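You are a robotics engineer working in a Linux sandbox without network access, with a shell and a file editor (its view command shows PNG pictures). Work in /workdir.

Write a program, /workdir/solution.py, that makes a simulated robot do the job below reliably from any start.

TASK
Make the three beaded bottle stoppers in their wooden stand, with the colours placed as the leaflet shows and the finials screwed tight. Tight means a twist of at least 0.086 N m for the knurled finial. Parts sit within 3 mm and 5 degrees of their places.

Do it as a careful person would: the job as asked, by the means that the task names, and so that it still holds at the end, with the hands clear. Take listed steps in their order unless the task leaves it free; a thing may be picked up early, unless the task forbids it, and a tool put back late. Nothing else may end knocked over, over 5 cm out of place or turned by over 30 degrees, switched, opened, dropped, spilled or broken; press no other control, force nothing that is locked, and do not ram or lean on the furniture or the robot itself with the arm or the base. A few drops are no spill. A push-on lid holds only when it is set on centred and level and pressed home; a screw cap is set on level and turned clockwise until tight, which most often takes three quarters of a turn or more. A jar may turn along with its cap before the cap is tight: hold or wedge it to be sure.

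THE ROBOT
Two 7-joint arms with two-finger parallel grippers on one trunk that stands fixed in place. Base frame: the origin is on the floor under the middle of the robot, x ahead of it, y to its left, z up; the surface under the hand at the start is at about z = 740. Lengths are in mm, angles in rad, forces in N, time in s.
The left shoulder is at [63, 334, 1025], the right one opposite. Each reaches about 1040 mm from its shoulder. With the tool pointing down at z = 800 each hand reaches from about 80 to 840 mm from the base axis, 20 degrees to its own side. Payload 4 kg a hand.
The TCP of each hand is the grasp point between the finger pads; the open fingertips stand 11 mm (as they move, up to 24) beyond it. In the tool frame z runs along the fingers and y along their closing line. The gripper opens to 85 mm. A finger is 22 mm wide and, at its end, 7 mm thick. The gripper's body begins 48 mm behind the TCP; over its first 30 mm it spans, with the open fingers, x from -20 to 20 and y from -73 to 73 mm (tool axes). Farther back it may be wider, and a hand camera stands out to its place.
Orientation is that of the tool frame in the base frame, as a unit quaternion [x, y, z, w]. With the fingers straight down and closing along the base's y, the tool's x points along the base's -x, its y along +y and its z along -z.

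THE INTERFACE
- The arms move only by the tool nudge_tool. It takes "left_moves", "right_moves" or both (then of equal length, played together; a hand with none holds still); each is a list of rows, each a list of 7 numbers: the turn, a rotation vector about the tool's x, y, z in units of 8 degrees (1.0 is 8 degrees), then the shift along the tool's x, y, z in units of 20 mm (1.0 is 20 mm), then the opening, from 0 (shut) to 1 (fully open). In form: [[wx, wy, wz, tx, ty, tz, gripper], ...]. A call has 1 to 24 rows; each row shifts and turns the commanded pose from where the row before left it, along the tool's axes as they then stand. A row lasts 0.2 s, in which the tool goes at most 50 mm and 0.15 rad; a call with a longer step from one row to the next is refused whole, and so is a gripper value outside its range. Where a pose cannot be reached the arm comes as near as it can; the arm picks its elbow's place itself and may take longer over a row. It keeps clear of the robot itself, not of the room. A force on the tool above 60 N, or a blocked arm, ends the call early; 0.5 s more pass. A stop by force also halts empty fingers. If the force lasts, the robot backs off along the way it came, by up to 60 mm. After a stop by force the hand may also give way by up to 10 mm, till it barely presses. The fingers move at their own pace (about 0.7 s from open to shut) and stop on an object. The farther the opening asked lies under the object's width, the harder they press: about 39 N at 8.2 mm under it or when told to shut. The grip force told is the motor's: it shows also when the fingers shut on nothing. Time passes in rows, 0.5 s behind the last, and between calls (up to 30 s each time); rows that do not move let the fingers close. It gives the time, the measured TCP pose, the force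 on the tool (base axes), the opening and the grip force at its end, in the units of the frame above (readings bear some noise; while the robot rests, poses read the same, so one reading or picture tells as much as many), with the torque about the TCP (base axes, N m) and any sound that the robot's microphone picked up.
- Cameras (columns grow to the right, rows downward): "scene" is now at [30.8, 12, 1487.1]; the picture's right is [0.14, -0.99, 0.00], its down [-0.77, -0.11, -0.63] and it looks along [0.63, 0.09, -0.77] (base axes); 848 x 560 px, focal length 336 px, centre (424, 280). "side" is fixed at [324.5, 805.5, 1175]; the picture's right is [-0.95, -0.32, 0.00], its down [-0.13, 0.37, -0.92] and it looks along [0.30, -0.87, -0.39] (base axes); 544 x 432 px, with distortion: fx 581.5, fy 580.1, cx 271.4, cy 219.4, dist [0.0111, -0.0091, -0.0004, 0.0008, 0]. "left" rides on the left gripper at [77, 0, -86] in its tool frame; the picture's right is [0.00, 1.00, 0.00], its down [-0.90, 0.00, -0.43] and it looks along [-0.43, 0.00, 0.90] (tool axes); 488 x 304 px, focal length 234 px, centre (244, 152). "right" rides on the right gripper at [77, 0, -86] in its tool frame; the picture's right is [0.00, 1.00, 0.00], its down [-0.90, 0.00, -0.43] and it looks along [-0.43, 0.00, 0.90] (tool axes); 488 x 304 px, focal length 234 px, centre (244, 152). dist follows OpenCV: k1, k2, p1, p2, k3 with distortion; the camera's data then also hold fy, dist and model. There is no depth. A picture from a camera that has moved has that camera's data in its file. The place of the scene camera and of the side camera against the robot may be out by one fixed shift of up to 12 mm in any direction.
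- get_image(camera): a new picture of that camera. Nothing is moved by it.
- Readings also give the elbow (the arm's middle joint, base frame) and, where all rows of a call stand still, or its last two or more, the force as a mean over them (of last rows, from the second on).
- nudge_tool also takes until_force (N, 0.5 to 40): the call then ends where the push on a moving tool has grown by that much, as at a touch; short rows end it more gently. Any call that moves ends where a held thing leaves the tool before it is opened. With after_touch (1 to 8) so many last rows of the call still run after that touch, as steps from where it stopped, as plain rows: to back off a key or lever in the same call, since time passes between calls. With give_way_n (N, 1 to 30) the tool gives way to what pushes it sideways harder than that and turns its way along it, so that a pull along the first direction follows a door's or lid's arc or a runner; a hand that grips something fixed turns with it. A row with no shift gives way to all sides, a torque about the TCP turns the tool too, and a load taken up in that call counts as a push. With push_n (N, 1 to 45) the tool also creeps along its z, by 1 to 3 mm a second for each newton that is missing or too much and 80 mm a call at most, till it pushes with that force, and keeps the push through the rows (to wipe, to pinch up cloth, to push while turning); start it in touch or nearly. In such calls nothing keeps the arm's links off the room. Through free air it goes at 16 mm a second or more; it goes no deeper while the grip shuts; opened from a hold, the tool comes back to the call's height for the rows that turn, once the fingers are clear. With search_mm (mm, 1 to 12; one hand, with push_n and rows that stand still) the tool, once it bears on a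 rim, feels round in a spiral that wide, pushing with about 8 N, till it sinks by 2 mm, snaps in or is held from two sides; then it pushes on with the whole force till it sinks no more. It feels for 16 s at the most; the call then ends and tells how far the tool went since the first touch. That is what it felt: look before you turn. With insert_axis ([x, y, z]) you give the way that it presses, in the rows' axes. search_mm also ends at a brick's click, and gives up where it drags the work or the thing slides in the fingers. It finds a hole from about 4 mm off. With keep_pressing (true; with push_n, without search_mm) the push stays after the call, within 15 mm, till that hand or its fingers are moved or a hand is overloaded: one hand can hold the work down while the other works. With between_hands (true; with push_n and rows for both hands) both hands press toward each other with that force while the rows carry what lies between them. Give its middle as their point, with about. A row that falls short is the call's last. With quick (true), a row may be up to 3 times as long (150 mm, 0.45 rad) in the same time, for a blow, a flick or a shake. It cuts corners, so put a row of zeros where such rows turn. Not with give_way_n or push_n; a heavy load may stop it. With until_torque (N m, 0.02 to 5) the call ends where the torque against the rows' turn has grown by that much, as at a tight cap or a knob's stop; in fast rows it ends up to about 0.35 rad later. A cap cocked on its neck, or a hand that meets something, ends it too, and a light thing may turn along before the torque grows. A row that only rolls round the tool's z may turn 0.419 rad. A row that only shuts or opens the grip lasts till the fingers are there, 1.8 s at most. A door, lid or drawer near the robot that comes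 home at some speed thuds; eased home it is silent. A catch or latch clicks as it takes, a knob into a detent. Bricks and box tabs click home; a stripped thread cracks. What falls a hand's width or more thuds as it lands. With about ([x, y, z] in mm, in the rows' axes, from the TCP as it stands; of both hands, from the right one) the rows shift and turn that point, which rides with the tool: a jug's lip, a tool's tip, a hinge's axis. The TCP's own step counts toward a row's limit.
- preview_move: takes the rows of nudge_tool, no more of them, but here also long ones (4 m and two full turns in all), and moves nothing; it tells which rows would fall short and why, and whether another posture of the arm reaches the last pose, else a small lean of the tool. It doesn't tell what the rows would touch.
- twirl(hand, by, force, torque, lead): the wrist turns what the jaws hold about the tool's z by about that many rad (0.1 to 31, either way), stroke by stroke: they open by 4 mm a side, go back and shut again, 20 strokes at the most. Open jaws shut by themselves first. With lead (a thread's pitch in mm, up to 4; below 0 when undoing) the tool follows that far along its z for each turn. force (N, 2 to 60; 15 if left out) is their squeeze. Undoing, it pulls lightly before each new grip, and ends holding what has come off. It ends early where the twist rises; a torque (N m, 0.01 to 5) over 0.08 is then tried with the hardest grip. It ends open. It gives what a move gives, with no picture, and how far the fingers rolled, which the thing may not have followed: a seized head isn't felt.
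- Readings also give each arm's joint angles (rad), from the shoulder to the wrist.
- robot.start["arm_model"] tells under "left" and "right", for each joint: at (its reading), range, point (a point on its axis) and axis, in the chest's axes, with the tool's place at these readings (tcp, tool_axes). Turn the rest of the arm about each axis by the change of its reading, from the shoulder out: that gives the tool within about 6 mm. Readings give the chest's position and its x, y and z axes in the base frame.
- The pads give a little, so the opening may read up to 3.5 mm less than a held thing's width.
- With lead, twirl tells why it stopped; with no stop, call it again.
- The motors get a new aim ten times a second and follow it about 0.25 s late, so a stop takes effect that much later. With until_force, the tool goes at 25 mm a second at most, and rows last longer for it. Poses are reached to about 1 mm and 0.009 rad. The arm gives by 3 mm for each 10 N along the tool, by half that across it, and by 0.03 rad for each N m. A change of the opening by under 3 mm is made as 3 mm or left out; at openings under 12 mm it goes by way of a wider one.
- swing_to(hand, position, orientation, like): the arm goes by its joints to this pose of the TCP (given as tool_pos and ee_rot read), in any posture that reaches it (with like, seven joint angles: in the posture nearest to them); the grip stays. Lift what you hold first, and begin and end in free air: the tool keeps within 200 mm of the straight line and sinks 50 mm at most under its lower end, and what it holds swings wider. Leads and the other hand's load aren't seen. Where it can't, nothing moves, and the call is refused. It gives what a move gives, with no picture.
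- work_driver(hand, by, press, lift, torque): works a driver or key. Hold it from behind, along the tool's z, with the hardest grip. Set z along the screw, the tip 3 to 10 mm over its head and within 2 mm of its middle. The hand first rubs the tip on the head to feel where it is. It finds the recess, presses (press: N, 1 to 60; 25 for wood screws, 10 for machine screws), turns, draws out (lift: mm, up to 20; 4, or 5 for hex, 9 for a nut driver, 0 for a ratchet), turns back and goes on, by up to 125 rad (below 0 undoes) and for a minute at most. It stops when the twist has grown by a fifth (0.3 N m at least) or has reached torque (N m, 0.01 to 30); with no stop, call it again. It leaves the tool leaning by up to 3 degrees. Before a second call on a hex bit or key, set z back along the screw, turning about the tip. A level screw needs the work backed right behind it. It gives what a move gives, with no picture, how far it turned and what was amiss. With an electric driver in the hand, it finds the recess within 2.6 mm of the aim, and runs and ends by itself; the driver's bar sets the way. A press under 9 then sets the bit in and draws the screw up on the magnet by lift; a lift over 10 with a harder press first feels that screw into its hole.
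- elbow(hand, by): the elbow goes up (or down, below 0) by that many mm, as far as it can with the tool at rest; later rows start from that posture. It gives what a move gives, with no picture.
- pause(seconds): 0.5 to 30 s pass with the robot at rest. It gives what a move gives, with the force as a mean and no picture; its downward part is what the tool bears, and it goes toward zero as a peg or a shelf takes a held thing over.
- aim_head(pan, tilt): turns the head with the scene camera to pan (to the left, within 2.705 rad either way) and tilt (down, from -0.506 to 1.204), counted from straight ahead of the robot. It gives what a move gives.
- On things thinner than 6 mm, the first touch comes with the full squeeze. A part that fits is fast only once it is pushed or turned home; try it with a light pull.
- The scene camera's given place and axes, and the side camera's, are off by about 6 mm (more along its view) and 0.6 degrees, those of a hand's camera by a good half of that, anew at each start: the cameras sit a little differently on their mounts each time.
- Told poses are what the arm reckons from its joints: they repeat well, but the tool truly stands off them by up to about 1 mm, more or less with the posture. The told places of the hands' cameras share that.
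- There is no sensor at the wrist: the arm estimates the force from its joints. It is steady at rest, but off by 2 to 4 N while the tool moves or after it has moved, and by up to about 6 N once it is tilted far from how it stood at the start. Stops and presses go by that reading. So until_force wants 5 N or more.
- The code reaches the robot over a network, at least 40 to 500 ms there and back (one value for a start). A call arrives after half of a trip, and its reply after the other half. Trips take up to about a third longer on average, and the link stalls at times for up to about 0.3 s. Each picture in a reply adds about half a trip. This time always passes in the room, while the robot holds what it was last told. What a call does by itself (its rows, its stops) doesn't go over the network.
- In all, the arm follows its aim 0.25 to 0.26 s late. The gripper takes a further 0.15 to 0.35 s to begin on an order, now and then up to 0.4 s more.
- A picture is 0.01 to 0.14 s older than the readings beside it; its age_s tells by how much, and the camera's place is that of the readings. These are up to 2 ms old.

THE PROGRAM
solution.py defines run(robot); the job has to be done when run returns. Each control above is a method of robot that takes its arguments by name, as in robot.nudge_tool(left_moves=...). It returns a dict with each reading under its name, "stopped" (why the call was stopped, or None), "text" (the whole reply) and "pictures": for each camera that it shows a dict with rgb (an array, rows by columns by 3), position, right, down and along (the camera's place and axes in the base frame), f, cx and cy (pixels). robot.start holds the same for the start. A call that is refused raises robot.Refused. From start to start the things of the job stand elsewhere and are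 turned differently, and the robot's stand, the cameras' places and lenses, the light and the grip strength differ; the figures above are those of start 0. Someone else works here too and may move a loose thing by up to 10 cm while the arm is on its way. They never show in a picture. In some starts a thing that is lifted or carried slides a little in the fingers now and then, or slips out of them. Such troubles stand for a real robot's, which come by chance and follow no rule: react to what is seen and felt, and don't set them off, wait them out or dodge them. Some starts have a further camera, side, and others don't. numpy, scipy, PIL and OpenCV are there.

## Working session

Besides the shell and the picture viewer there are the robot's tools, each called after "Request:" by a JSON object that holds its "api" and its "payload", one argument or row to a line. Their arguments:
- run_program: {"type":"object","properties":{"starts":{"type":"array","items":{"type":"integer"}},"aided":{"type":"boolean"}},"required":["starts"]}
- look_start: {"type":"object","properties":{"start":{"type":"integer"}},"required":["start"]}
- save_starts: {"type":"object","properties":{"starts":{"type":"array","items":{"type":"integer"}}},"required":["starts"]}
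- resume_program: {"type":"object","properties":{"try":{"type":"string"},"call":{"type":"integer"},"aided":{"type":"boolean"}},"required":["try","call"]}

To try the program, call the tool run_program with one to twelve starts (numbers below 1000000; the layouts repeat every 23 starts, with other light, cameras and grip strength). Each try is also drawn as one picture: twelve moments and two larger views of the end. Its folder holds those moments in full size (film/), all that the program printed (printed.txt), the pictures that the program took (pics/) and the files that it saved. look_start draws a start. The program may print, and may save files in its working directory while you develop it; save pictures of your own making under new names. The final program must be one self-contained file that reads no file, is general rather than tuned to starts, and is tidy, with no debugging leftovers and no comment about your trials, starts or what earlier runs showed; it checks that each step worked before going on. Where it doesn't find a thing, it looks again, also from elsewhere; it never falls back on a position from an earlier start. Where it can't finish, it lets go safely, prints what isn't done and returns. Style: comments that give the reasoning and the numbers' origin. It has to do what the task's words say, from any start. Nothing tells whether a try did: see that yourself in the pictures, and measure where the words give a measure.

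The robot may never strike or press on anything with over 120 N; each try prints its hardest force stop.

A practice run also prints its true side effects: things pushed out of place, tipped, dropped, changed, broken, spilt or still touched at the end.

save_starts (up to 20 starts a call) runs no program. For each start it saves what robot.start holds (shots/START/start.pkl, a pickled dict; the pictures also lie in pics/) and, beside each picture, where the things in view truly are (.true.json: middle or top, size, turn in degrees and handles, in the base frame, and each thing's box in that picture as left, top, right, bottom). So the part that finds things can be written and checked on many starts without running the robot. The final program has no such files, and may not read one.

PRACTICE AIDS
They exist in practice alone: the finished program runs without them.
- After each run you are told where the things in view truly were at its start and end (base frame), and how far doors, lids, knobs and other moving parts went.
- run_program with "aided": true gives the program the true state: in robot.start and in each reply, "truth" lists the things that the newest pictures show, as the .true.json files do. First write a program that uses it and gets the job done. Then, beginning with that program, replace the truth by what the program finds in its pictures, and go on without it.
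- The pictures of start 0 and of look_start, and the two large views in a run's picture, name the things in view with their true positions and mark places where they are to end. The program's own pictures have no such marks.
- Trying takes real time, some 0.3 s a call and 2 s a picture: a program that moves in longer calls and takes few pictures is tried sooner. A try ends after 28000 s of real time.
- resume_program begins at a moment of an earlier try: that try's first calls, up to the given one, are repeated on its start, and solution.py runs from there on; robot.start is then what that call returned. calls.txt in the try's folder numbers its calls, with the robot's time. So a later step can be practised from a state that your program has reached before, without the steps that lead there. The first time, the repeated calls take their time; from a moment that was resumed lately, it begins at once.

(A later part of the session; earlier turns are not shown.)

```bash
cd /workdir && cat src/a_head.py src/b_space.py src/c_arm.py
```

```text
"""Builds three beaded bottle stoppers in their stand, in the leaflet's order.

The hand cameras are first calibrated against the stand, and the colours are
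read off the leaflet.  Every part is then looked at closely just before it is
gripped, stood upright or brought nearer if it has to be, set in its place by
touch, and checked there.  Lengths are in mm, angles in rad, forces in N.
"""
import itertools
from collections import namedtuple
from functools import lru_cache

import cv2
import numpy as np
from scipy.ndimage import maximum_filter1d
from scipy.optimize import least_squares, linear_sum_assignment
from scipy.spatial.transform import Rotation

# ---------------------------------------------------------------- the kit
# Sizes as measured on the kit.  What is fixed to the board is given in the stand's
# frame: origin in the middle of its top, x away from the robot, y to the left, z up.
STAND_HALF, BOARD_HALF, TABLE_HALF = (35.0, 100.0), (160.0, 310.0), 600.0
RACK_Z, BOARD_Z, TABLE_Z = -10.0, -54.0, -68.0
SOCKET_Y = (68.0, 0.0, -68.0)               # left to right, as on the leaflet
SOCKET_CORNER = 15.3                        # from a socket's middle to a corner
RACK_XY = [(x, 165.0) for x in (-50.0, 20.0, 90.0)]
BLANK_HOLES = RACK_XY + [(0.0, y) for y in SOCKET_Y]
PEG_XY = [(x, y) for y in (240.0, -165.0) for x in (-50.0, 20.0, 90.0)]
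PEG_FOOT = 6.0                              # a disc on its peg rides this high
ROD_TOP = 56.0                              # of a seated blank
# x from, x to, y from, y to, top: the stand, the rack and the six clips round the stand.
FIXTURES = ([(-35, 35, -100, 100, 0), (-68, 108, 147, 183, RACK_Z)]
            + [(x - 7, x + 7, y - 13, y + 13, -43) for x in (-42, 42) for y in (-78, 78)]
            + [(-13, 13, y - 7, y + 7, -43) for y in (-107, 107)])
# Marks on the board that can pass for a part: the two ends of its label and its corners.
MARKS = [(-146, 240), (-146, 280)] + list(itertools.product((-155, 155), (-305, 305)))
# The leaflet leans back from its foot behind the board up to the wall.
LEAFLET_FOOT, LEAFLET_LEAN, LEAFLET_HALF, WALL_X = 182.0, np.radians(55), 225.0, 370.0
SURFACE_Z = 740.0                           # the table as the task gives it, until it is felt

# All parts are round about an axis.  outline: (radius, height) from the point that is
# gripped; holes: their rims, likewise; width: what the jaws read on it; seat: that
# point's height over the stand's top when the part is home; depth: how far the
# fingertips may pass it without getting in the way there.
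Kind = namedtuple("Kind", "name outline holes width seat depth")
BLANK = Kind("blank", ((4, -49), (9.5, -9), (13.9, -9), (13.9, 9), (2.7, 9), (2.7, 55)),
             (), 24.0, 1.0, -0.5)
DISC = Kind("disc bead", ((10.3, -6), (12.6, -4.5), (13.4, -2.2), (13.5, 0),
                          (13.4, 2.2), (12.6, 4.5), (10.3, 6)),
            ((2.9, -6), (2.9, 6)), 26.8, 16.0, 5.0)
SWIRL = Kind("swirl bead", ((4.0, -13), (9.8, -11.3), (13.7, -8.2), (15.8, -4.2), (16.4, 0),
                            (15.8, 4.2), (13.7, 8.2), (9.8, 11.3), (4.0, 13)),
             ((2.9, -13), (2.9, 13)), 32.8, 35.0, 9.0)
FINIAL = Kind("finial", ((10.3, -10), (10.3, 3), (9.1, 5.7), (6.8, 8.1), (3.5, 9.6), (1.0, 10)),
              ((2.9, -10),), 20.8, 58.0, 7.5)
PITCH, THREAD = 0.8, 4.8                    # a finial goes on by six turns
# Colours as log(red / green), log(blue / green), counted from the grey of the table.
GREY = (0.08, -0.1)
COLOURS = {DISC: {"white": (0.0, 0.0), "yellow": (0.18, -1.23), "purple": (0.37, 0.64)},
           SWIRL: {"blue": (-0.09, 0.43), "green": (-0.33, -0.36), "orange": (0.48, -0.23)},
           BLANK: {"steel": (0.0, 0.0)}, FINIAL: {"steel": (0.03, -0.02)}}

# ---------------------------------------------------------------- geometry
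UP = np.array([0.0, 0.0, 1.0])
UPPER_ARM, FOREARM, HAND = 420.8, 314.5, 309.5      # link lengths, from arm_model
CAMERA, FULL_OPEN = np.array([77.0, 0.0, -86.0]), 85.0


def unit(v):
    return v / np.linalg.norm(v)


def wrap(angle):
    return (angle + np.pi) % (2 * np.pi) - np.pi


def turn(rotvec):
    return Rotation.from_rotvec(rotvec).as_matrix()


def about_z(angle):
    c, s = np.cos(angle), np.sin(angle)
    return np.array([[c, -s, 0.0], [s, c, 0.0], [0.0, 0.0, 1.0]])


def heading(v):
    return np.arctan2(v[1], v[0])


def apart(a, b):
    """Distance between two points as seen from above."""
    return float(np.hypot(a[0] - b[0], a[1] - b[1]))


def tool_axes(yaw, pitch=0.0):
    """Fingers down with the camera's side towards yaw; pitch swings them that way."""
    c, s = np.cos(pitch), np.sin(pitch)
    return about_z(yaw) @ np.array([[c, 0.0, s], [0.0, -1.0, 0.0], [s, 0.0, -c]])


def swing(a, b):
    """Rotation vector of the shortest turn from direction a to direction b."""
    axis = np.cross(a, b)
    size = np.linalg.norm(axis)
    return axis / size * np.arctan2(size, a @ b) if size > 1e-9 else np.zeros(3)


def grid(reach, step, height=0.0):
    """Shifts on a square grid about zero, in layers if a height is given."""
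    across, up = (np.arange(-round(r / step), round(r / step) + 1) * step for r in (reach, height))
    return np.array(list(itertools.product(across, across, up)), float)


def profile(kind):
    """The outline, closed onto the axis at both ends."""
    return np.array(((0, kind.outline[0][1]), *kind.outline, (0, kind.outline[-1][1])), float)


class Part:
    """A part of the kit and what is known of its pose."""

    def __init__(self, kind, pos, axis=UP, spin=0.0, colour="steel"):
        self.kind, self.colour = kind, colour
        self.pos, self.axis = np.array(pos, float), np.array(axis, float)
        self.spin = spin            # heading of a flat of an upright blank's hexagon
        self.seen_by = None         # the arm whose close look gave the pose
        self.home = False

    @property
    def name(self):
        return f"{self.colour} {self.kind.name}"

    @property
    def upright(self):
        return self.axis[2] > np.cos(np.radians(12))

    def take_pose(self, other):
        self.pos, self.axis, self.spin = other.pos, other.axis, other.spin

    def rings(self):
        """Points on its surface, one ring for each point of its profile."""
        u = unit(np.cross(self.axis, UP if abs(self.axis[2]) < 0.9 else (1.0, 0.0, 0.0)))
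        angles = np.arange(24)[:, None] * np.pi / 12
        ring = np.cos(angles) * u + np.sin(angles) * np.cross(self.axis, u)
        r, h = profile(self.kind).T
        return self.pos + r[:, None, None] * ring + h[:, None, None] * self.axis


def under(kind, axis):
    """How high over its floor a part with this axis has its grip point."""
    if kind is BLANK and axis[2] > 0.9:
        return 9.0                  # upright, it hangs in a hole by its hexagon
    return max(r * np.sqrt(max(0.0, 1 - axis[2] ** 2)) - h * axis[2] for r, h in kind.outline)


class Stand:
    """The stand's pose, which also places the board and all that is fixed to it."""

    def __init__(self, pos, yaw):
        self.pos, self.yaw = np.array(pos, float), float(yaw)

    def to_base(self, points):
        return np.asarray(points, float) @ about_z(self.yaw).T + self.pos

    def from_base(self, points):
        return (np.asarray(points, float) - self.pos) @ about_z(self.yaw)

    def socket(self, index, height=0.0):
        return self.to_base((0.0, SOCKET_Y[index], height))

    def floor(self, points):
        """Height of the surface that a loose part at each place rests on.  The board counts
        as 4 mm wider: a part on the table cannot have its middle that near to it."""
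        x, y, _ = np.moveaxis(self.from_base(points), -1, 0)
        z = np.where((abs(x) < BOARD_HALF[0] + 4) & (abs(y) < BOARD_HALF[1] + 4), BOARD_Z, TABLE_Z)
        for x0, x1, y0, y1, top in FIXTURES[:2]:
            z = np.where((x0 < x) & (x < x1) & (y0 < y) & (y < y1), top, z)
        for px, py in PEG_XY:
            z = np.where(np.hypot(x - px, y - py) < 8, BOARD_Z + PEG_FOOT, z)
        return self.pos[2] + z


# ---------------------------------------------------------------- free space
def fingertip(opening):
    """How far the fingertips stand beyond the TCP: they swing on 57 mm links,
    from 11 mm when open to 24 mm when shut."""
    sine = opening / 2 / 57.15 - 0.094
    return 11.0 + 57.15 * (np.sqrt(1 - sine ** 2) - 0.763)


def finger_boxes(opening):
    """Pad, finger back and links on both sides: (x0, x1, y0, y1, z0, z1), tool frame."""
    y, tip = opening / 2, fingertip(opening)
    side = [(-11, 11, y, y + 7, tip - 38, tip), (-11, 11, y + 7, y + 15, tip - 50, tip - 10),
            (-20, 20, y + 1, y + 22, tip - 62, tip - 38), (-20, 20, y + 20, 73, -66, -44)]
    return side + [(x0, x1, -y1, -y0, z0, z1) for x0, x1, y0, y1, z0, z1 in side]


# Gripper body, wrist, cable box, hand camera and the module above it.
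BODY_BOXES = [(-22, 22, -73, 73, -100, -48), (-42, 42, -42, 42, -340, -80),
              (-60, -38, -25, 25, -120, -80), (40, 100, -18, 18, -125, -76),
              (0, 95, -50, 50, -168, -135)]


def box_skin(box, step):
    """Points about `step` apart on the faces of a box."""
    ticks = [np.linspace(a, b, int(abs(b - a) / step) + 2) for a, b in zip(box[::2], box[1::2])]
    grid = np.stack(np.meshgrid(*ticks, indexing="ij"), -1)
    inner = np.zeros(grid.shape[:3], bool)
    inner[1:-1, 1:-1, 1:-1] = True
    return grid[~inner]


@lru_cache(maxsize=None)
def hand_skin(opening):
    """The hand as two point sets: the fingers, which work close, and all the rest."""
    boxes = finger_boxes(opening)
    fingers = [box_skin(b, 5) for i, b in enumerate(boxes) if i % 4 < 2]
    rest = [box_skin(b, 12) for b in [b for i, b in enumerate(boxes) if i % 4 > 1] + BODY_BOXES]
    return np.vstack(fingers), np.vstack(rest)


CIRCLE = np.array([about_z(k * np.pi / 12)[:, 0] for k in range(24)])


class Terrain:
    """Everything on the table as a height map, one cell per mm in the stand's frame.

    Nothing overhangs, so a pose that is free can be reached straight from above.
    """
    CORNER, SIZE = np.array([-560, -700]), (1000, 1400)

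    def __init__(self, stand, parts, leaflet):
        self.stand, self.grown = stand, {}
        xs, ys = np.indices(self.SIZE, sparse=True)
        xs, ys = xs + self.CORNER[0], ys + self.CORNER[1]
        slope = np.maximum(xs - LEAFLET_FOOT + 4, 0) * np.tan(LEAFLET_LEAN)
        height = TABLE_Z + slope * ((leaflet[0] < ys) & (ys < leaflet[1]))
        room = (xs > WALL_X) | (ys > TABLE_HALF)                    # the wall and the shelf
        self.height = np.where(room, 900, height).astype(np.float32)
        x, y = BOARD_HALF
        for x0, x1, y0, y1, top in [(-x, x, -y, y, BOARD_Z)] + FIXTURES:
            self.raise_to([(x0, y0), (x0, y1), (x1, y1), (x1, y0)], top)
        for peg in PEG_XY:
            self.raise_to(peg + 10 * CIRCLE[:, :2], BOARD_Z + PEG_FOOT)
            self.raise_to(peg + 3 * CIRCLE[:, :2], BOARD_Z + PEG_FOOT + 9)
        for part in parts:
            skin = stand.from_base(part.rings())
            for band in map(np.vstack, zip(skin, skin[1:])):
                self.raise_to(band[:, :2], band[:, 2].max())

    def raise_to(self, points, top):
        cells = np.round(np.asarray(points) - self.CORNER).astype(np.int32).clip(0, np.array(self.SIZE) - 1)
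        low, high = cells.min(0), cells.max(0) + 1
        inside = np.zeros(high - low, np.uint8)
        cv2.fillConvexPoly(inside, cv2.convexHull(np.ascontiguousarray((cells - low)[:, ::-1])), 1)
        patch = self.height[low[0]:high[0], low[1]:high[1]]
        patch[inside > 0] = np.maximum(patch[inside > 0], top)

    def depth(self, points, margin):
        """How far each point lies under the map once that is widened by the margin."""
        if margin not in self.grown:
            disc = cv2.getStructuringElement(cv2.MORPH_ELLIPSE, (2 * margin + 1,) * 2)
            self.grown[margin] = cv2.dilate(self.height, disc)
        local = self.stand.from_base(points)
        cells = np.round(local[..., :2] - self.CORNER).astype(int).clip(0, np.array(self.SIZE) - 1)
        return self.grown[margin][cells[..., 0], cells[..., 1]] - local[..., 2]

    def lift(self, pos, rot, opening, margin):
        """How far the hand must rise from this pose to be free (below 0: it is).
        All but the fingers keeps 5 mm more, since its shape is known less well."""
        fingers, rest = hand_skin(round(opening))
        return max(self.depth(pos + fingers @ rot.T, margin).max(),
                   self.depth(pos + rest @ rot.T, margin + 5).max() + 5)

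    def hides(self, eye, target):
        """Whether something other than the target (20 mm round it) blocks the view."""
        line = target + np.linspace(0.0, 0.8, 40)[:, None] * (eye - target)
        beyond = np.linalg.norm((line - target)[:, :2], axis=1) > 20
        return bool((self.depth(line, 2)[beyond] > 0).any())


# ---------------------------------------------------------------- the arms
class Trouble(Exception):
    """A step did not go as planned; the caller looks again and starts it anew."""


class Lost(Trouble):
    """A part is not where it was thought to be, so the table has to be searched."""


class Arm:
    """One arm: its readings, its reach and its basic moves."""

    def __init__(self, robot, readings, name):
        self.robot, self.readings, self.name = robot, readings, name
        self.side = 1 if name == "left" else -1
        model = robot.start["arm_model"][name]
        self.shoulder = np.add(robot.start["chest position"], model["point"][1])
        self.asked = self.opening       # the opening that rows keep
        self.load = None                # the held part, posed in the tool frame
        self.mount = np.zeros(6)        # correction of the hand camera, see View
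        self.stand = None               # as this arm reckons it; the two differ by up to 2 mm
        self.parked = self.stuck = False

    @property
    def pos(self):
        return np.array(self.readings[self.name + "_tool_pos"], float)

    @property
    def rot(self):
        return Rotation.from_quat(self.readings[self.name + "_ee_rot"]).as_matrix()

    @property
    def opening(self):
        return float(self.readings[self.name + "_opening"])

    @property
    def awkward(self):
        """Whether the arm has let its elbow swing out, which winds the shoulder to its stop."""
        _, shoulder, upper_arm, *_ = self.readings[self.name + "_joint angles"]
        return self.stuck or shoulder < -0.3 or abs(upper_arm) > 1.5

    def call(self, tool, **arguments):
        reply = getattr(self.robot, tool)(**arguments)
        self.readings.update({k: v for k, v in reply.items() if k.startswith(("left_", "right_"))})
        return reply

    def look(self):
        return View(self.call("get_image", camera=self.name)["pictures"][self.name], self)

    def wrist_roll(self, pos, rot, slack=0.0):
        """The last joint's angle at this pose with the elbow up, or None if out of reach.
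        The limits stay off the stretched arm, the straight wrist and the joints' ends."""
        wrist = pos - HAND * rot[:, 2] - self.shoulder
        span = np.linalg.norm(wrist)
        if not 330 - 300 * slack < span < 722 + 50 * slack:
            return None
        along = wrist / span
        normal = unit(np.array([-along[1], along[0], 0.0]))
        foot = (UPPER_ARM ** 2 - FOREARM ** 2 + span ** 2) / (2 * span)
        elbow = foot * along + np.sqrt(UPPER_ARM ** 2 - foot ** 2) * np.cross(along, normal)
        forearm = (wrist - elbow) / FOREARM
        hinge = unit(np.cross(forearm, rot[:, 2]))
        roll = np.arctan2(-hinge @ rot[:, 0], -hinge @ rot[:, 1])
        bend = np.arccos(forearm @ rot[:, 2])
        fits = 0.35 - slack < bend < 1.85 + slack and hinge @ normal > -0.2 - slack
        return roll if fits and abs(roll) < 2.65 + 2 * slack else None

    def reaches(self, pos, rot, rise):
        """The wrist's roll at a pose that the arm reaches and can rise from, else None."""
        return None if self.wrist_roll(pos + rise * UP, rot, 0.12) is None else self.wrist_roll(pos, rot)

    def lean_and_yaw(self, pos, rot):
        """An orientation as a lean from straight down after a turn about the vertical.
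        The yaw is wound as the wrist is, so paths never cross its dead angle."""
        lean = swing(-UP, rot[:, 2])
        yaw = heading((turn(-lean) @ rot)[:, 0])
        middle = heading(pos - HAND * rot[:, 2] - self.shoulder)
        middle -= self.wrist_roll(pos, rot, 0.2) or 0.0
        return lean, middle + wrap(yaw - middle)

    def line(self, start, end, step):
        """Poses along a straight move, one per row (0.13 rad stays under a row's limit)."""
        (lean0, yaw0), (lean1, yaw1) = self.lean_and_yaw(*start), self.lean_and_yaw(*end)
        angle = np.hypot(np.linalg.norm(lean1 - lean0), yaw1 - yaw0)
        count = int(max(np.linalg.norm(end[0] - start[0]) / step, angle / 0.125)) + 1
        return [(start[0] + s * (end[0] - start[0]),
                 turn(lean0 + s * (lean1 - lean0)) @ tool_axes(yaw0 + s * (yaw1 - yaw0)))
                for s in np.linspace(0, 1, count + 1)]

    def play(self, rows, **options):
        """Runs rows of (turn, shift) in the tool's axes; tells whether they were cut short."""
        self.parked = False
        grip = min(1.0, self.asked / FULL_OPEN)
        rows = [[*map(float, w / np.radians(8)), *map(float, t / 20), grip] for w, t in rows]
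        for i in range(0, len(rows), 24):
            reply = self.call("nudge_tool", **{self.name + "_moves": rows[i:i + 24]}, **options)
            if self.load and self.opening < 12:      # no part is that thin where it is gripped
                self.load = None
                raise Trouble("the part left the fingers")
            if reply["stopped"]:
                return True
        return False

    def move(self, pos, rot, step=40.0):
        poses = self.line((self.pos, self.rot), (pos, rot), step)
        rows = [(Rotation.from_matrix(r0.T @ r1).as_rotvec(), r0.T @ (p1 - p0))
                for (p0, r0), (p1, r1) in zip(poses, poses[1:])]
        if self.play(rows) or np.linalg.norm(self.pos - pos) > 8:
            self.stuck = True
            raise Trouble(f"the {self.name} arm did not get where it was sent")

    def settle(self, pos, rot, within=0.6):
        """A move ends up to 1 mm off; a few corrections bring it closer."""
        for _ in range(5):
            self.move(pos, rot, 15.0)
            if apart(self.pos, pos) < within:
                return

    def rise(self, by, step=15.0):
        count = int(abs(by) / step) + 1
        self.play([(np.zeros(3), self.rot.T @ UP * by / count)] * count)

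    def lower(self, to, force=7.0, step=3.0):
        """Goes straight down to a height; tells whether a touch ended the move."""
        way = self.pos[2] - to
        count = int(abs(way) / step) + 1
        return self.play([(np.zeros(3), self.rot.T @ -UP * way / count)] * count, until_force=force)

    def feel_in(self):
        """From a touch on a rim, spirals until the part sinks in."""
        self.play([(np.zeros(3), np.zeros(3))] * 2, push_n=6, search_mm=4,
                  insert_axis=[float(v) for v in self.rot.T @ -UP])

    def grip(self, opening):
        self.asked, self.load = opening, None
        self.play([(np.zeros(3), np.zeros(3))])

    def let_go(self):
        self.grip(max(self.opening, 20.0) + 12)
        self.rise(30)

    def travel(self, pos, rot, terrain):
        """Goes straight as seen from above, and only as high as it must to clear all by
        about 12 mm: height costs reach, and a part that slips should not fall far."""
        path = self.line((self.pos, self.rot), (pos, rot), 10.0)
        lifts = [terrain.lift(p, r, self.opening if self.load else self.asked, 8) for p, r in path]
        if self.load:
            skin = self.load.rings()
            lifts = np.maximum(lifts, [terrain.depth(p + skin @ r.T, 8).max() for p, r in path])
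        direct = np.array([p[2] for p, _ in path])
        heights = np.maximum(direct, maximum_filter1d(direct + lifts + 12, 3))
        if heights[0] > direct[0] + 1:
            self.rise(heights[0] - direct[0])
        at, step = 0, 30.0 if self.load else 45.0
        while at < len(path) - 1:           # each leg goes as far as a straight line stays clear
            at = max(end for end in range(at + 1, len(path))
                     if (np.linspace(heights[at], heights[end], end - at + 1) > heights[at:end + 1] - 2).all())
            self.move(np.append(path[at][0][:2], heights[at]), path[at][1], step)
        if heights[-1] > pos[2] + 1:
            self.move(pos, rot, 20.0)

    def park_pose(self):
        """High beside the board, out of the other arm's way and of the head's view."""
        return np.array([430.0, 400.0 * self.side, 1060.0]), tool_axes(0.0)

    def unwind(self):
        """Swings by the joints to the park pose, elbow up and the wrist mid-range."""
        pos, rot = self.park_pose()
        try:
            self.call("swing_to", hand=self.name, position=pos.tolist(),
                      orientation=Rotation.from_matrix(rot).as_quat().tolist(),
                      like=[-0.18, 0.2, 0.0, 1.6, 0.0, 1.35, 0.0])
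        except self.robot.Refused:
            self.move(pos, rot)
        self.parked, self.stuck = True, False
```

```bash
cd /workdir && cat src/d_vision.py
```

```text
# ---------------------------------------------------------------- pictures
class View:
    """A picture, its camera, and the edges in it."""

    def __init__(self, picture, arm=None):
        self.rgb, self.arm = picture["rgb"], arm
        self.told_eye = np.array(picture["position"], float)
        self.told_axes = np.array([picture[k] for k in ("right", "down", "along")], float)
        self.focal, self.centre = picture["f"], np.array([picture["cx"], picture["cy"]]) - 0.5
        self.open = np.ones(self.rgb.shape[:2], np.uint8)       # 0 where the fingers are
        if arm:
            for box in finger_boxes(arm.opening):
                corners = self.project(arm.pos + box_skin(box, 99) @ arm.rot.T)
                cv2.fillConvexPoly(self.open, cv2.convexHull(corners.astype(np.int32)), 0)
            self.open = cv2.erode(self.open, np.ones((17, 17), np.uint8))
        # Logarithms make contrasts independent of exposure, colour cast and shade.
        self.log = np.log(cv2.GaussianBlur(self.rgb.astype(np.float32), (0, 0), 0.8) + 12)
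        gx, gy = (cv2.Scharr(self.log, -1, dx, 1 - dx, scale=1 / 32) for dx in (1, 0))
        xx, xy, yy = (gx * gx).mean(2), (gx * gy).mean(2), (gy * gy).mean(2)
        self.tensor = np.dstack([xx - yy, 2 * xy, xx + yy])
        # Each edge becomes a vector at twice its angle, so its polarity drops out, and of
        # length about 1 however strong it is, so chrome's faint rim counts like its glints.
        energy = xx + yy + 0.015 ** 2
        scale = np.sqrt(energy * cv2.GaussianBlur(energy, (0, 0), 2.0))
        # The third plane marks strong contrast of any direction, such as glints.
        glints = (xx + yy) / (xx + yy + 0.07 ** 2)
        self.edges = np.dstack([(xx - yy) / scale, 2 * xy / scale, glints]) * self.open[..., None]

    @property
    def mount(self):
        """Shift and turn of the camera from its told place, in its own axes."""
        return self.arm.mount if self.arm else np.zeros(6)

    @property
    def eye(self):
        return self.told_eye + self.mount[:3] @ self.told_axes

    def project(self, points):
        local = (points - self.eye) @ (turn(self.mount[3:]) @ self.told_axes).T
        return self.centre + self.focal * local[..., :2] / np.maximum(local[..., 2:], 10.0)

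    @staticmethod
    def sample(image, pixels):
        """Values at an (m, n, 2) array of pixels; 0 outside the picture."""
        return cv2.remap(image, pixels.astype(np.float32), None, cv2.INTER_LINEAR)

    def match(self, shifts, lines, weights, glints=None):
        """For each shift of the lines (n, 2, 3): how many pixels of edge run along them."""
        pixels = self.project(lines.reshape(-1, 3) + shifts[:, None]).reshape(len(shifts), -1, 2, 2)
        dx, dy = np.moveaxis(pixels[:, :, 1] - pixels[:, :, 0], -1, 0)
        found = self.sample(self.edges, pixels.mean(2))
        along = found[..., 0] * (dy * dy - dx * dx) - found[..., 1] * 2 * dx * dy
        length = np.hypot(dx, dy) + 1e-6
        return along / length @ weights + (0 if glints is None else found[..., 2] * length @ glints)

    def colours(self, pixels):
        """The colours at an (m, n, 2) array of pixels, and which of them can be trusted."""
        log, rgb = self.sample(self.log, pixels), self.sample(self.rgb, pixels)
        good = (self.sample(self.open, pixels) > 0) & (rgb.max(-1) < 250)
        return log[..., ::2] - log[..., 1:2] - GREY, good

    def nearest_edges(self, lines, reach):
        """For each line: its normal, the strongest edge within reach pixels along
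        that, and whether there is one."""
        pixels = self.project(lines)
        normal = (pixels[:, 1] - pixels[:, 0])[:, ::-1] * (1, -1)
        normal /= np.linalg.norm(normal, axis=1, keepdims=True)
        steps = np.arange(-reach, reach + 0.1, 0.25)
        found = self.sample(self.edges, pixels.mean(1) + steps[:, None, None] * normal)
        strength = found[..., 0] * (normal[:, 0] ** 2 - normal[:, 1] ** 2) + found[..., 1] * 2 * normal.prod(1)
        peak = np.maximum(strength - 0.75 * strength.max(0), 0) + 1e-9
        return normal, pixels.mean(1) + (steps @ peak / peak.sum(0))[:, None] * normal, strength.max(0) > 0.6


def chop(corners, step, closed=True):
    """A polygon's sides as short lines."""
    corners = np.array(corners, float)
    lines = []
    for a, b in zip(corners, np.roll(corners, -1, 0) if closed else corners[1:]):
        points = np.linspace(a, b, int(np.linalg.norm(b - a) / step) + 2)
        lines.append(np.stack([points[:-1], points[1:]], 1))
    return np.vstack(lines)


def rectangle(half, z):
    return [(sx * half[0], sy * half[1], z) for sx, sy in ((1, 1), (-1, 1), (-1, -1), (1, -1))]


HEXAGON = np.array([about_z(k * np.pi / 3) @ (0, SOCKET_CORNER, 0) for k in range(6)])
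STAND_LINES = np.vstack([chop(rectangle(STAND_HALF, 0), 4)]
                        + [chop(HEXAGON + (0, y, 0), 4) for y in SOCKET_Y])
BOARD_LINES = chop(rectangle(BOARD_HALF, BOARD_Z), 20)


def find_stand(view):
    """Searches the head's picture for the outlines of the board and of the stand's top."""
    lines = np.vstack([BOARD_LINES, chop(rectangle(STAND_HALF, 0), 14)])
    weights, best = np.ones(len(lines)), None
    middle = np.array([620.0, 0.0, SURFACE_Z - TABLE_Z])
    shifts = grid(300, 6) * (0.6, 1, 0) + middle
    for yaw in np.radians(np.arange(-21, 22, 1.5)):
        scores = view.match(shifts, lines @ about_z(yaw).T, weights)
        if not best or scores.max() > best[0]:
            best = scores.max(), Stand(shifts[scores.argmax()], yaw)
    return best


def fit_stand(views, stand, arm):
    """Finds the stand's place and the camera's mount that best explain the views.
    Returns the stand and the share of its outline that then lies on an edge."""
    # With the mount unknown the views disagree by many mm, so each is first searched alone.
    shifts, lines = grid(36, 2, 6), stand.to_base(STAND_LINES)
    aims = [view.nearest_edges(lines + shifts[view.match(shifts, lines, np.ones(len(lines))).argmax()], 3)
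            for view in views]
    # The unknowns, in units of their likely size: the stand's x, y and yaw, then the mount.
    sizes = np.array([20, 20, 0.05, 4, 4, 4, 0.006, 0.006, 0.006])

    def pose(x):
        arm.mount = (x * sizes)[3:]
        return Stand(stand.pos + (x * sizes)[:3] * (1, 1, 0), stand.yaw + x[2] * sizes[2])

    def gaps(x):
        middles = pose(x).to_base(STAND_LINES.mean(1))
        return np.concatenate([((view.project(middles) - aim) * normal).sum(1)[seen]
                               for view, (normal, aim, seen) in zip(views, aims)])

    x = np.zeros(9)
    for reach in (60, 12, 4, 3, 2, 2):
        if reach < 10:
            aims = [view.nearest_edges(pose(x).to_base(STAND_LINES), reach) for view in views]
        # The arctangent mutes stray edges; a view's points err together, so each counts little.
        x = least_squares(lambda x: np.append(np.arctan(gaps(x) * 3 / reach) * reach / 6, x), x).x
    return pose(x), np.sum(abs(gaps(x)) < 1) / (len(views) * len(STAND_LINES))


@lru_cache(maxsize=None)
def mesh(kind):
    """A part's surface as lines (n, 2, 3), with the normals of the two faces at each
    (n, 2, 3) and which of them are creases, lie on the knurl or ring the dome."""
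    corners = profile(kind)
    r, h = np.vstack([corners[:1], chop(corners, 2.5, closed=False)[:, 1]]).T[..., None]
    angles = np.arange(25) * np.pi / 12
    if kind is BLANK:
        r = np.where(r > 13.8, 12 / np.cos((angles + np.pi / 6) % (np.pi / 3) - np.pi / 6), r)
    points = np.stack(np.broadcast_arrays(r * np.cos(angles), r * np.sin(angles), h), -1)
    faces = np.cross(points[1:, 1:] - points[:-1, :-1], points[1:, :-1] - points[:-1, 1:])
    faces /= np.linalg.norm(faces, axis=2, keepdims=True)
    round_lines = np.stack([points[1:-1, :-1], points[1:-1, 1:]], 2), np.stack([faces[:-1], faces[1:]], 2)
    long_lines = np.stack([points[:-1, :-1], points[1:, :-1]], 2), np.stack([faces, np.roll(faces, 1, 1)], 2)
    lines, normals = (np.vstack([a.reshape(-1, 2, 3), b.reshape(-1, 2, 3)])
                      for a, b in zip(round_lines, long_lines))
    crease = (normals[:, 0] * normals[:, 1]).sum(1) < np.cos(np.radians(50))
    for radius, height in kind.holes:
        ring = chop([about_z(a) @ (radius, 0, height) for a in angles[:-1:2]], 9)
        lines, crease = np.vstack([lines, ring]), np.append(crease, [True] * len(ring))
        normals = np.vstack([normals, np.tile(UP * np.sign(height), (len(ring), 2, 1))])
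    level = lines[:, 0, 2] == lines[:, 1, 2]
    knurled = (abs(normals[..., 2]) < 0.01).sum(1) * (kind is FINIAL)
    dome = level & (lines[:, 0, 2] > 4) & (kind is FINIAL)
    return lines, normals, crease | (knurled == 1), (knurled == 2) & ~level, dome


def outline(part, eye, floor=0.0):
    """The lines of a part that show from this eye, with their weights as edges and as glints.

    Chrome mirrors the table, so a finial's silhouette alone hardly tells how it lies.
    But its knurl draws streaks along the axis and its dome is full of glints.
    """
    lines, normals, crease, knurl, dome = mesh(part.kind)
    rot = turn(swing(UP, part.axis) if part.axis[2] > -0.999 else (np.pi, 0, 0)) @ about_z(part.spin)
    sight = (eye - part.pos) @ rot - lines.mean(1)
    facing = np.einsum("nfk,nk->nf", normals, sight / np.linalg.norm(sight, axis=1, keepdims=True))
    front = facing > 0
    edge = (front[:, 0] != front[:, 1]) | (crease & front[:, 0])
    square = np.maximum(facing.min(1), 0)
    weights, glints = np.where(edge, 1.0, 0.9 * knurl * square), 0.35 * dome * square
    lines = part.pos + lines @ rot.T
    shown = (weights + glints > 0) & (lines[..., 2].min(1) > floor - 0.5)
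    return lines[shown], weights[shown], glints[shown]


def unlike(colours, model):
    """How far colours are from a model colour, which may show paler or deeper."""
    model = np.array(model)
    depth = np.clip(colours @ model / max(model @ model, 1e-6), 0.8, 2.5)
    return np.linalg.norm(colours - depth[..., None] * model, axis=-1)


def colour_at(views, pos):
    """The median colour within 7 mm of a point; grey if no view shows it."""
    found = []
    for view in views:
        colours, good = view.colours(view.project(pos + 1.75 * grid(4, 1))[None])
        found.extend(colours[good])
    return np.median(found, axis=0) if len(found) > 8 else np.zeros(2)


def read_leaflet(view, stand):
    """The colours in the picture of the finished stoppers, left to right, and the y of the
    leaflet's middle; None if they cannot be told.

    There the swirl beads are 45 mm apart, each 4.5 mm lower than the last and 13 mm over
    its disc; the middle one is some 95 mm up the sheet and 26 mm left of its middle.
    """
    up, left = np.meshgrid(np.arange(50, 140.0), np.arange(-150, 200.0), indexing="ij")
    sheet = np.dstack([LEAFLET_FOOT + up * np.cos(LEAFLET_LEAN), left, TABLE_Z + up * np.sin(LEAFLET_LEAN)])
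    colours, _ = view.colours(view.project(stand.to_base(sheet)))

    def misfits(kind, patch, drop):
        maps = {name: cv2.blur(np.minimum(unlike(colours, model), 0.6), patch)
                for name, model in COLOURS[kind].items()}
        return {order: sum(np.roll(maps[name], (drop + round(4.5 * k), 45 * k), (0, 1))
                           for k, name in zip((-1, 0, 1), order)) / 3
                for order in itertools.permutations(maps)}

    swirls, discs = misfits(SWIRL, (17, 13), 0), misfits(DISC, (11, 5), 13)
    together = np.min(list(swirls.values()), 0) + np.min(list(discs.values()), 0)
    at = np.unravel_index(together.argmin(), together.shape)
    orders = {}
    for kind, misfit in ((SWIRL, swirls), (DISC, discs)):
        best, second = sorted(misfit, key=lambda order: misfit[order][at])[:2]
        if misfit[best][at] > 0.25 or misfit[second][at] < misfit[best][at] + 0.1:
            return None
        orders[kind] = best
    return orders, left[at] - 26


def find_spots(views, stand, masks):
    """Places where something small lies, as (position, strength).

    Such a thing has edges of all directions close together; the board's rim, its grain and
    the shadows have not.  masks are (points, searched): each point set's shape in turn is
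    taken out of the search or put back in.
    """
    x, y = np.meshgrid(np.arange(-410, 350, 2.0), np.arange(-580, 580, 2.0), indexing="ij")
    points = stand.to_base(np.dstack([x, y, 0 * x]))
    points[..., 2] = stand.floor(points) + 12
    total, weight = 0.0, 0.3
    for view in views:
        free = np.ones_like(view.open)
        for shape, searched in masks:
            cv2.fillConvexPoly(free, cv2.convexHull(np.round(view.project(shape)).astype(np.int32)), int(searched))
        free = cv2.erode(free * view.open, np.ones((5, 5), np.uint8), borderValue=0).astype(np.float32)
        window = 7 * view.focal / (view.eye[2] - stand.pos[2] - BOARD_Z)       # 7 mm, in pixels
        tensor = view.tensor * (free / (view.tensor[..., 2] + 0.04 ** 2))[..., None]
        tensor = cv2.GaussianBlur(tensor, (0, 0), window)
        pixels = view.project(points)
        shown = view.sample(cv2.GaussianBlur(free, (0, 0), window) * free, pixels)
        total += shown * view.sample(tensor[..., 2] - np.hypot(tensor[..., 0], tensor[..., 1]), pixels)
        weight += shown ** 2
    strength = total / weight
    peaks = (strength == cv2.dilate(strength, np.ones((9, 9), np.uint8))) & (strength > 0.1)
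    return list(zip(points[peaks], strength[peaks]))


class Sighting:
    """The evidence for each way that a loose part may rest near a guess, view by view."""

    def __init__(self, kind, guess, stand, reach):
        self.stand, self.views, self.scores = stand, [], 0.0
        self.floor = stand.floor(guess)
        self.shifts = grid(reach, reach / 12)
        self.shifts[:, 2] = stand.floor(guess + self.shifts) - self.floor
        level = [(axis, 0.0) for axis in CIRCLE]
        if kind is FINIAL:
            poses = [(UP, 0.0), (-UP, 0.0)] + level
        elif kind is not BLANK:             # a bead is the same from both ends
            poses = [(UP, 0.0)] + level[:12]
        elif min(apart(stand.from_base(guess), xy) for xy in BLANK_HOLES) < 12:
            poses = [(UP, spin) for spin in np.radians(range(-30, 30, 10))]
        else:                               # on its hexagon alone, or on the cone's tip too
            poses = level + [(unit(axis + 0.2 * UP), 0.0) for axis in CIRCLE]
        self.poses = [Part(kind, (*guess[:2], self.floor + under(kind, axis)), axis, spin)
                      for axis, spin in poses]

    def add(self, view):
        self.views.append(view)
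        self.scores += np.array([view.match(self.shifts, *outline(pose, view.eye, self.floor))
                                 for pose in self.poses])

    def best(self):
        """The likeliest pose, and its lead over all that point another way."""
        index, shift = np.unravel_index(self.scores.argmax(), self.scores.shape)
        pose = self.poses[index]
        both_ends = pose.kind in (DISC, SWIRL)
        rivals = [scores.max() for other, scores in zip(self.poses, self.scores)
                  if (abs if both_ends else float)(other.axis @ pose.axis) < 0.75]
        found = Part(pose.kind, pose.pos + self.shifts[shift], pose.axis, pose.spin)
        return found, self.scores.max() - max(rivals, default=0.0)


def refine(part, views, floor, reach=2.0, height=0.0):
    """Moves a part's pose to where it fits the views best, to a quarter of a mm."""
    for step, span in ((reach / 4, (reach, height)), (0.25, (reach / 4, min(height, 0.5)))):
        shifts, best = grid(span[0], step, span[1]), None
        for angle in np.radians((0, -3, 3, -6, 6) if abs(part.axis[2]) < 0.9 else (0,)):
            pose = Part(part.kind, part.pos, about_z(angle) @ part.axis, part.spin)
            scores = sum(view.match(shifts, *outline(pose, view.eye, floor)) for view in views)
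            if not best or scores.max() > best[0]:
                best = scores.max(), pose.pos + shifts[scores.argmax()], pose.axis
        _, part.pos, part.axis = best


def likeness(part, view, floor):
    """The share of a part's outline that the view bears out, as far as it can show it."""
    lines, weights, glints = outline(part, view.eye, floor)
    pixels = view.project(lines)
    length = np.linalg.norm(pixels[:, 1] - pixels[:, 0], axis=1) * view.sample(view.open, pixels.mean(1)[None])[0]
    return view.match(np.zeros((1, 3)), lines, weights, glints)[0] / (length @ (weights + glints) + 10)
```

```bash
cd /workdir && cat src/e_plan.py
```

```text
# ---------------------------------------------------------------- planning
# One transfer by one arm.  hold is the part's grip point in the tool frame, spread what the
# jaws open beyond its width, and fits tells a move to its seat from one to a free spot.
Move = namedtuple("Move", "arm grasp_pos grasp_rot hold width spread place_pos place_rot fits")
YAWS = np.radians(np.arange(0, 360, 15))
TIP_GAP = 2.0       # left under the fingertips, twice the arm's own error
LEAST_DEPTH = 3.5   # the pads must pass a round part's middle, or it squirts out
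# Spread, margin round the fingers, and shift across the pads.  A wide opening with room
# round it forgives most; a tight spot needs less of both and a grip off the pads' middle.
SNUGNESS = ((18, 8, 0), (14, 4, 0), (9, 2, 0), (9, 2, 5), (9, 2, -5))


def grasps(arm, part, terrain, pitches, by_ends=False):
    """The free grasps of a part as (cost, TCP, orientation, hold, width, spread), best first.

    The jaws close across the part's axis, or along it if by_ends, and always
    level, so the hand may pitch about that line to gain reach.
    """
    kind = part.kind
    if abs(part.axis[2]) < np.cos(np.radians(12)):
        yaws = heading(part.axis) + np.pi * np.array([0, 1]) + by_ends * np.pi / 2
    elif kind is BLANK:
        yaws = part.spin + np.pi / 2 + np.arange(6) * np.pi / 3
    else:
        yaws = YAWS
    width = kind.outline[-1][1] - kind.outline[0][1] if by_ends else kind.width
    found = []
    for yaw, pitch in itertools.product(yaws, np.radians(pitches)):
        rot, sine, cosine = tool_axes(yaw, pitch), abs(np.sin(pitch)), np.cos(pitch)
        # The fingertips' lower corner (11 mm off their middle) must stay off the floor:
        # grip less deep, and at the least depth nearer to that corner.
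        room = part.pos[2] - terrain.stand.floor(part.pos + np.outer((-1, 1), rot[:, 1]) * width / 2).min() - TIP_GAP
        depth = min(kind.depth if part.upright else 8.0, max(LEAST_DEPTH, (room - 11 * sine) / cosine))
        aside = -np.sign(pitch) * max(0.0, 11 - (room - depth * cosine) / max(sine, 0.01))
        for cost, (spread, margin, shift) in enumerate(SNUGNESS):
            pos = part.pos - rot @ (aside + shift, 0.0, fingertip(width) - depth)
            roll = arm.reaches(pos, rot, 50)
            if roll is None or abs(aside + shift) > 7:
                continue
            lift = max(0.0, *(terrain.lift(pos, rot, width + s, margin) for s in (0, spread)))
            if lift <= (cost > 1) * max(0.0, depth - LEAST_DEPTH):
                pos = pos + lift * UP
                cost += 0.3 * lift + 3 * abs(pitch) + 0.25 * abs(roll) + (arm is not part.seen_by)
                found.append((cost, pos, rot, (part.pos - pos) @ rot, width, spread))
                break
    return sorted(found, key=lambda g: g[0])


def righting(part, rot, goal):
    """The turn about the closing line that brings the part's axis nearest to goal."""
    line = rot[:, 1]
    axis = part.axis - line * (part.axis @ line)
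    return turn(swing(unit(axis), goal))


def placings(arm, grasp, rot, point, spins, terrain, drop, rise):
    """Free release poses as (cost, TCP, orientation) that set the held part at point, or at
    most `drop` over it where the fingers would meet something first, coming from `rise` higher."""
    _, _, _, hold, width, _ = grasp
    found = []
    for spin in spins:
        place_rot = about_z(spin) @ rot
        pos = point - place_rot @ hold
        roll = arm.reaches(pos, place_rot, rise)
        if roll is None:
            continue
        lift = max(terrain.lift(pos, place_rot, width + s, 3) for s in (0, 12)) + 1
        if lift < drop:
            cost = 0.3 * abs(roll) + 0.1 * abs(wrap(spin)) + 0.1 * max(lift, 0)
            found.append((cost, pos + max(lift, 0) * UP, place_rot))
    return sorted(found, key=lambda p: p[0])


def plan_fitting(arms, part, socket, terrain):
    """The best single move from where the part is to its seat, or None."""
    stand, kind = terrain.stand, part.kind
    if kind is BLANK and not part.upright:
        pitches = (-35, -45, 35, 45)        # it cannot be stood up, so it is turned on the way
    elif not part.upright:
        return None
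    else:
        pitches = (0,) if kind is FINIAL else (0, 10, 18, 26, -10, -18)     # twirl needs a plumb hand
    best = None
    for arm in arms:
        for grasp in grasps(arm, part, terrain, pitches):
            if best and grasp[0] > best[0]:
                break
            rot = righting(part, grasp[2], UP) @ grasp[2]
            if rot[2, 2] > -0.5:
                continue
            spins = YAWS
            if kind is BLANK:               # the gripped flats go along the socket's
                spins = stand.yaw - heading(rot[:, 1]) + np.arange(6) * np.pi / 3
            drop, rise = 18 if kind is BLANK else 8, 45 if kind is FINIAL else 80
            for cost, pos, place_rot in placings(arm, grasp, rot, stand.socket(socket, kind.seat),
                                                 spins, terrain, drop, rise)[:1]:
                if not best or grasp[0] + cost < best[0]:
                    best = grasp[0] + cost, Move(arm, *grasp[1:], pos, place_rot, True)


def free_spots(arms, terrain):
    """Level, open places on the table before the board that both arms reach with ease."""
    stand, spots = terrain.stand, []
    around = np.vstack([radius * CIRCLE for radius in (0, 22, 45)])
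    for x, y in itertools.product((-235, -275), range(-240, 241, 40)):
        spot = stand.to_base((x, y, TABLE_Z))
        spans = [apart(spot, arm.shoulder) for arm in arms]
        if max(spans) < 670 and terrain.depth(spot + around, 13).max() < 1:
            spots.append((max(spans) - x, spot))
    return [spot for _, spot in sorted(spots, key=lambda s: s[0])]


def plan_staging(arms, part, terrain):
    """A move to a free spot that brings the part a step nearer to being fitted, or None.

    The hand can pitch through little more than a right angle over the table, so an
    upside-down finial is first laid on its side.  What cannot be turned where it
    lies is first brought near as it is.
    """
    tries = []                              # (pitches, by its ends, where its axis is to point)
    if part.axis[2] < -0.5:
        tries.append(((-35, 45, -42, 55), False, "level"))
    elif not part.upright and part.kind is not BLANK:
        tries.append(((-35, 45, -42, -28, 55, 35), False, "up"))
    tries.append(((0, 10, 18, 26, 34, -10, -18), False, "as it is"))
    if abs(part.axis[2]) < 0.5 and part.kind is not BLANK:
        tries.append(((0, 10, 18, 26, 34, -10, -18), True, "as it is"))
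    spots = free_spots(arms, terrain)[:6]
    for pitches, by_ends, aim in tries:
        options = [(g[0] + 0.5 * pitches.index(round(np.degrees(np.arcsin(g[2][2, 0])))), arm, g)
                   for arm in arms for g in grasps(arm, part, terrain, pitches, by_ends)]
        for _, arm, grasp in sorted(options, key=lambda o: o[0])[:12]:
            change = np.eye(3)
            if aim == "up":
                change = righting(part, grasp[2], UP)
            elif aim == "level":
                change = righting(part, grasp[2], -unit(grasp[2][:, 2] * (1, 1, 0)))
            axis = change @ part.axis
            if (change @ grasp[2])[2, 2] > -0.4:
                continue
            for spot in spots:
                point = spot + under(part.kind, axis) * UP
                for _, pos, rot in placings(arm, grasp, change @ grasp[2], point, YAWS, terrain, 9, 50):
                    # What stays on its side must lie so that it can be stood up from there.
                    after = rot @ grasp[2].T @ part.axis
                    if abs(after[2]) > 0.5 or any(
                            abs(wrap(heading(after) - heading(point - a.shoulder))) < 1.9 for a in arms):
                        return Move(arm, *grasp[1:], pos, rot, False)
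    return None


def viewpoints(arm, target, terrain, distance):
    """Free poses as (cost, TCP, orientation, line of sight) with the target on the
    hand's axis; the hand leans outwards where it has to for reach."""
    outward = heading(target - arm.shoulder)
    found = []
    for lean, yaw in itertools.product(np.radians((0, 14, 28, 40)), outward + np.radians(range(-140, 141, 20))):
        rot = tool_axes(outward, lean) @ tool_axes(outward).T @ tool_axes(yaw)
        pos = target - distance * rot[:, 2]
        rise = max(0.0, terrain.lift(pos, rot, FULL_OPEN, 8) + 12)
        pos = pos - rise * rot[:, 2] / np.cos(lean)
        eye = pos + rot @ CAMERA
        if (rise < 150 and arm.wrist_roll(pos, rot) is not None and not terrain.hides(eye, target)
                and terrain.lift(pos, rot, FULL_OPEN, 8) < -8):
            found.append((rise / 60 + lean + 0.1 * abs(yaw - outward), pos, rot, unit(eye - target)))
    return found


def next_view(options, taken, facing):
    """The viewpoint that is close, on the side that the target is facing, and
    differs most from the lines of sight so far."""
    def merit(option):
        novelty = min([np.linalg.norm(option[3] - sight) for sight in taken] + [0.8])
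        return 3 * (novelty + option[3] @ facing) - option[0]
    return max(options, key=merit)
```

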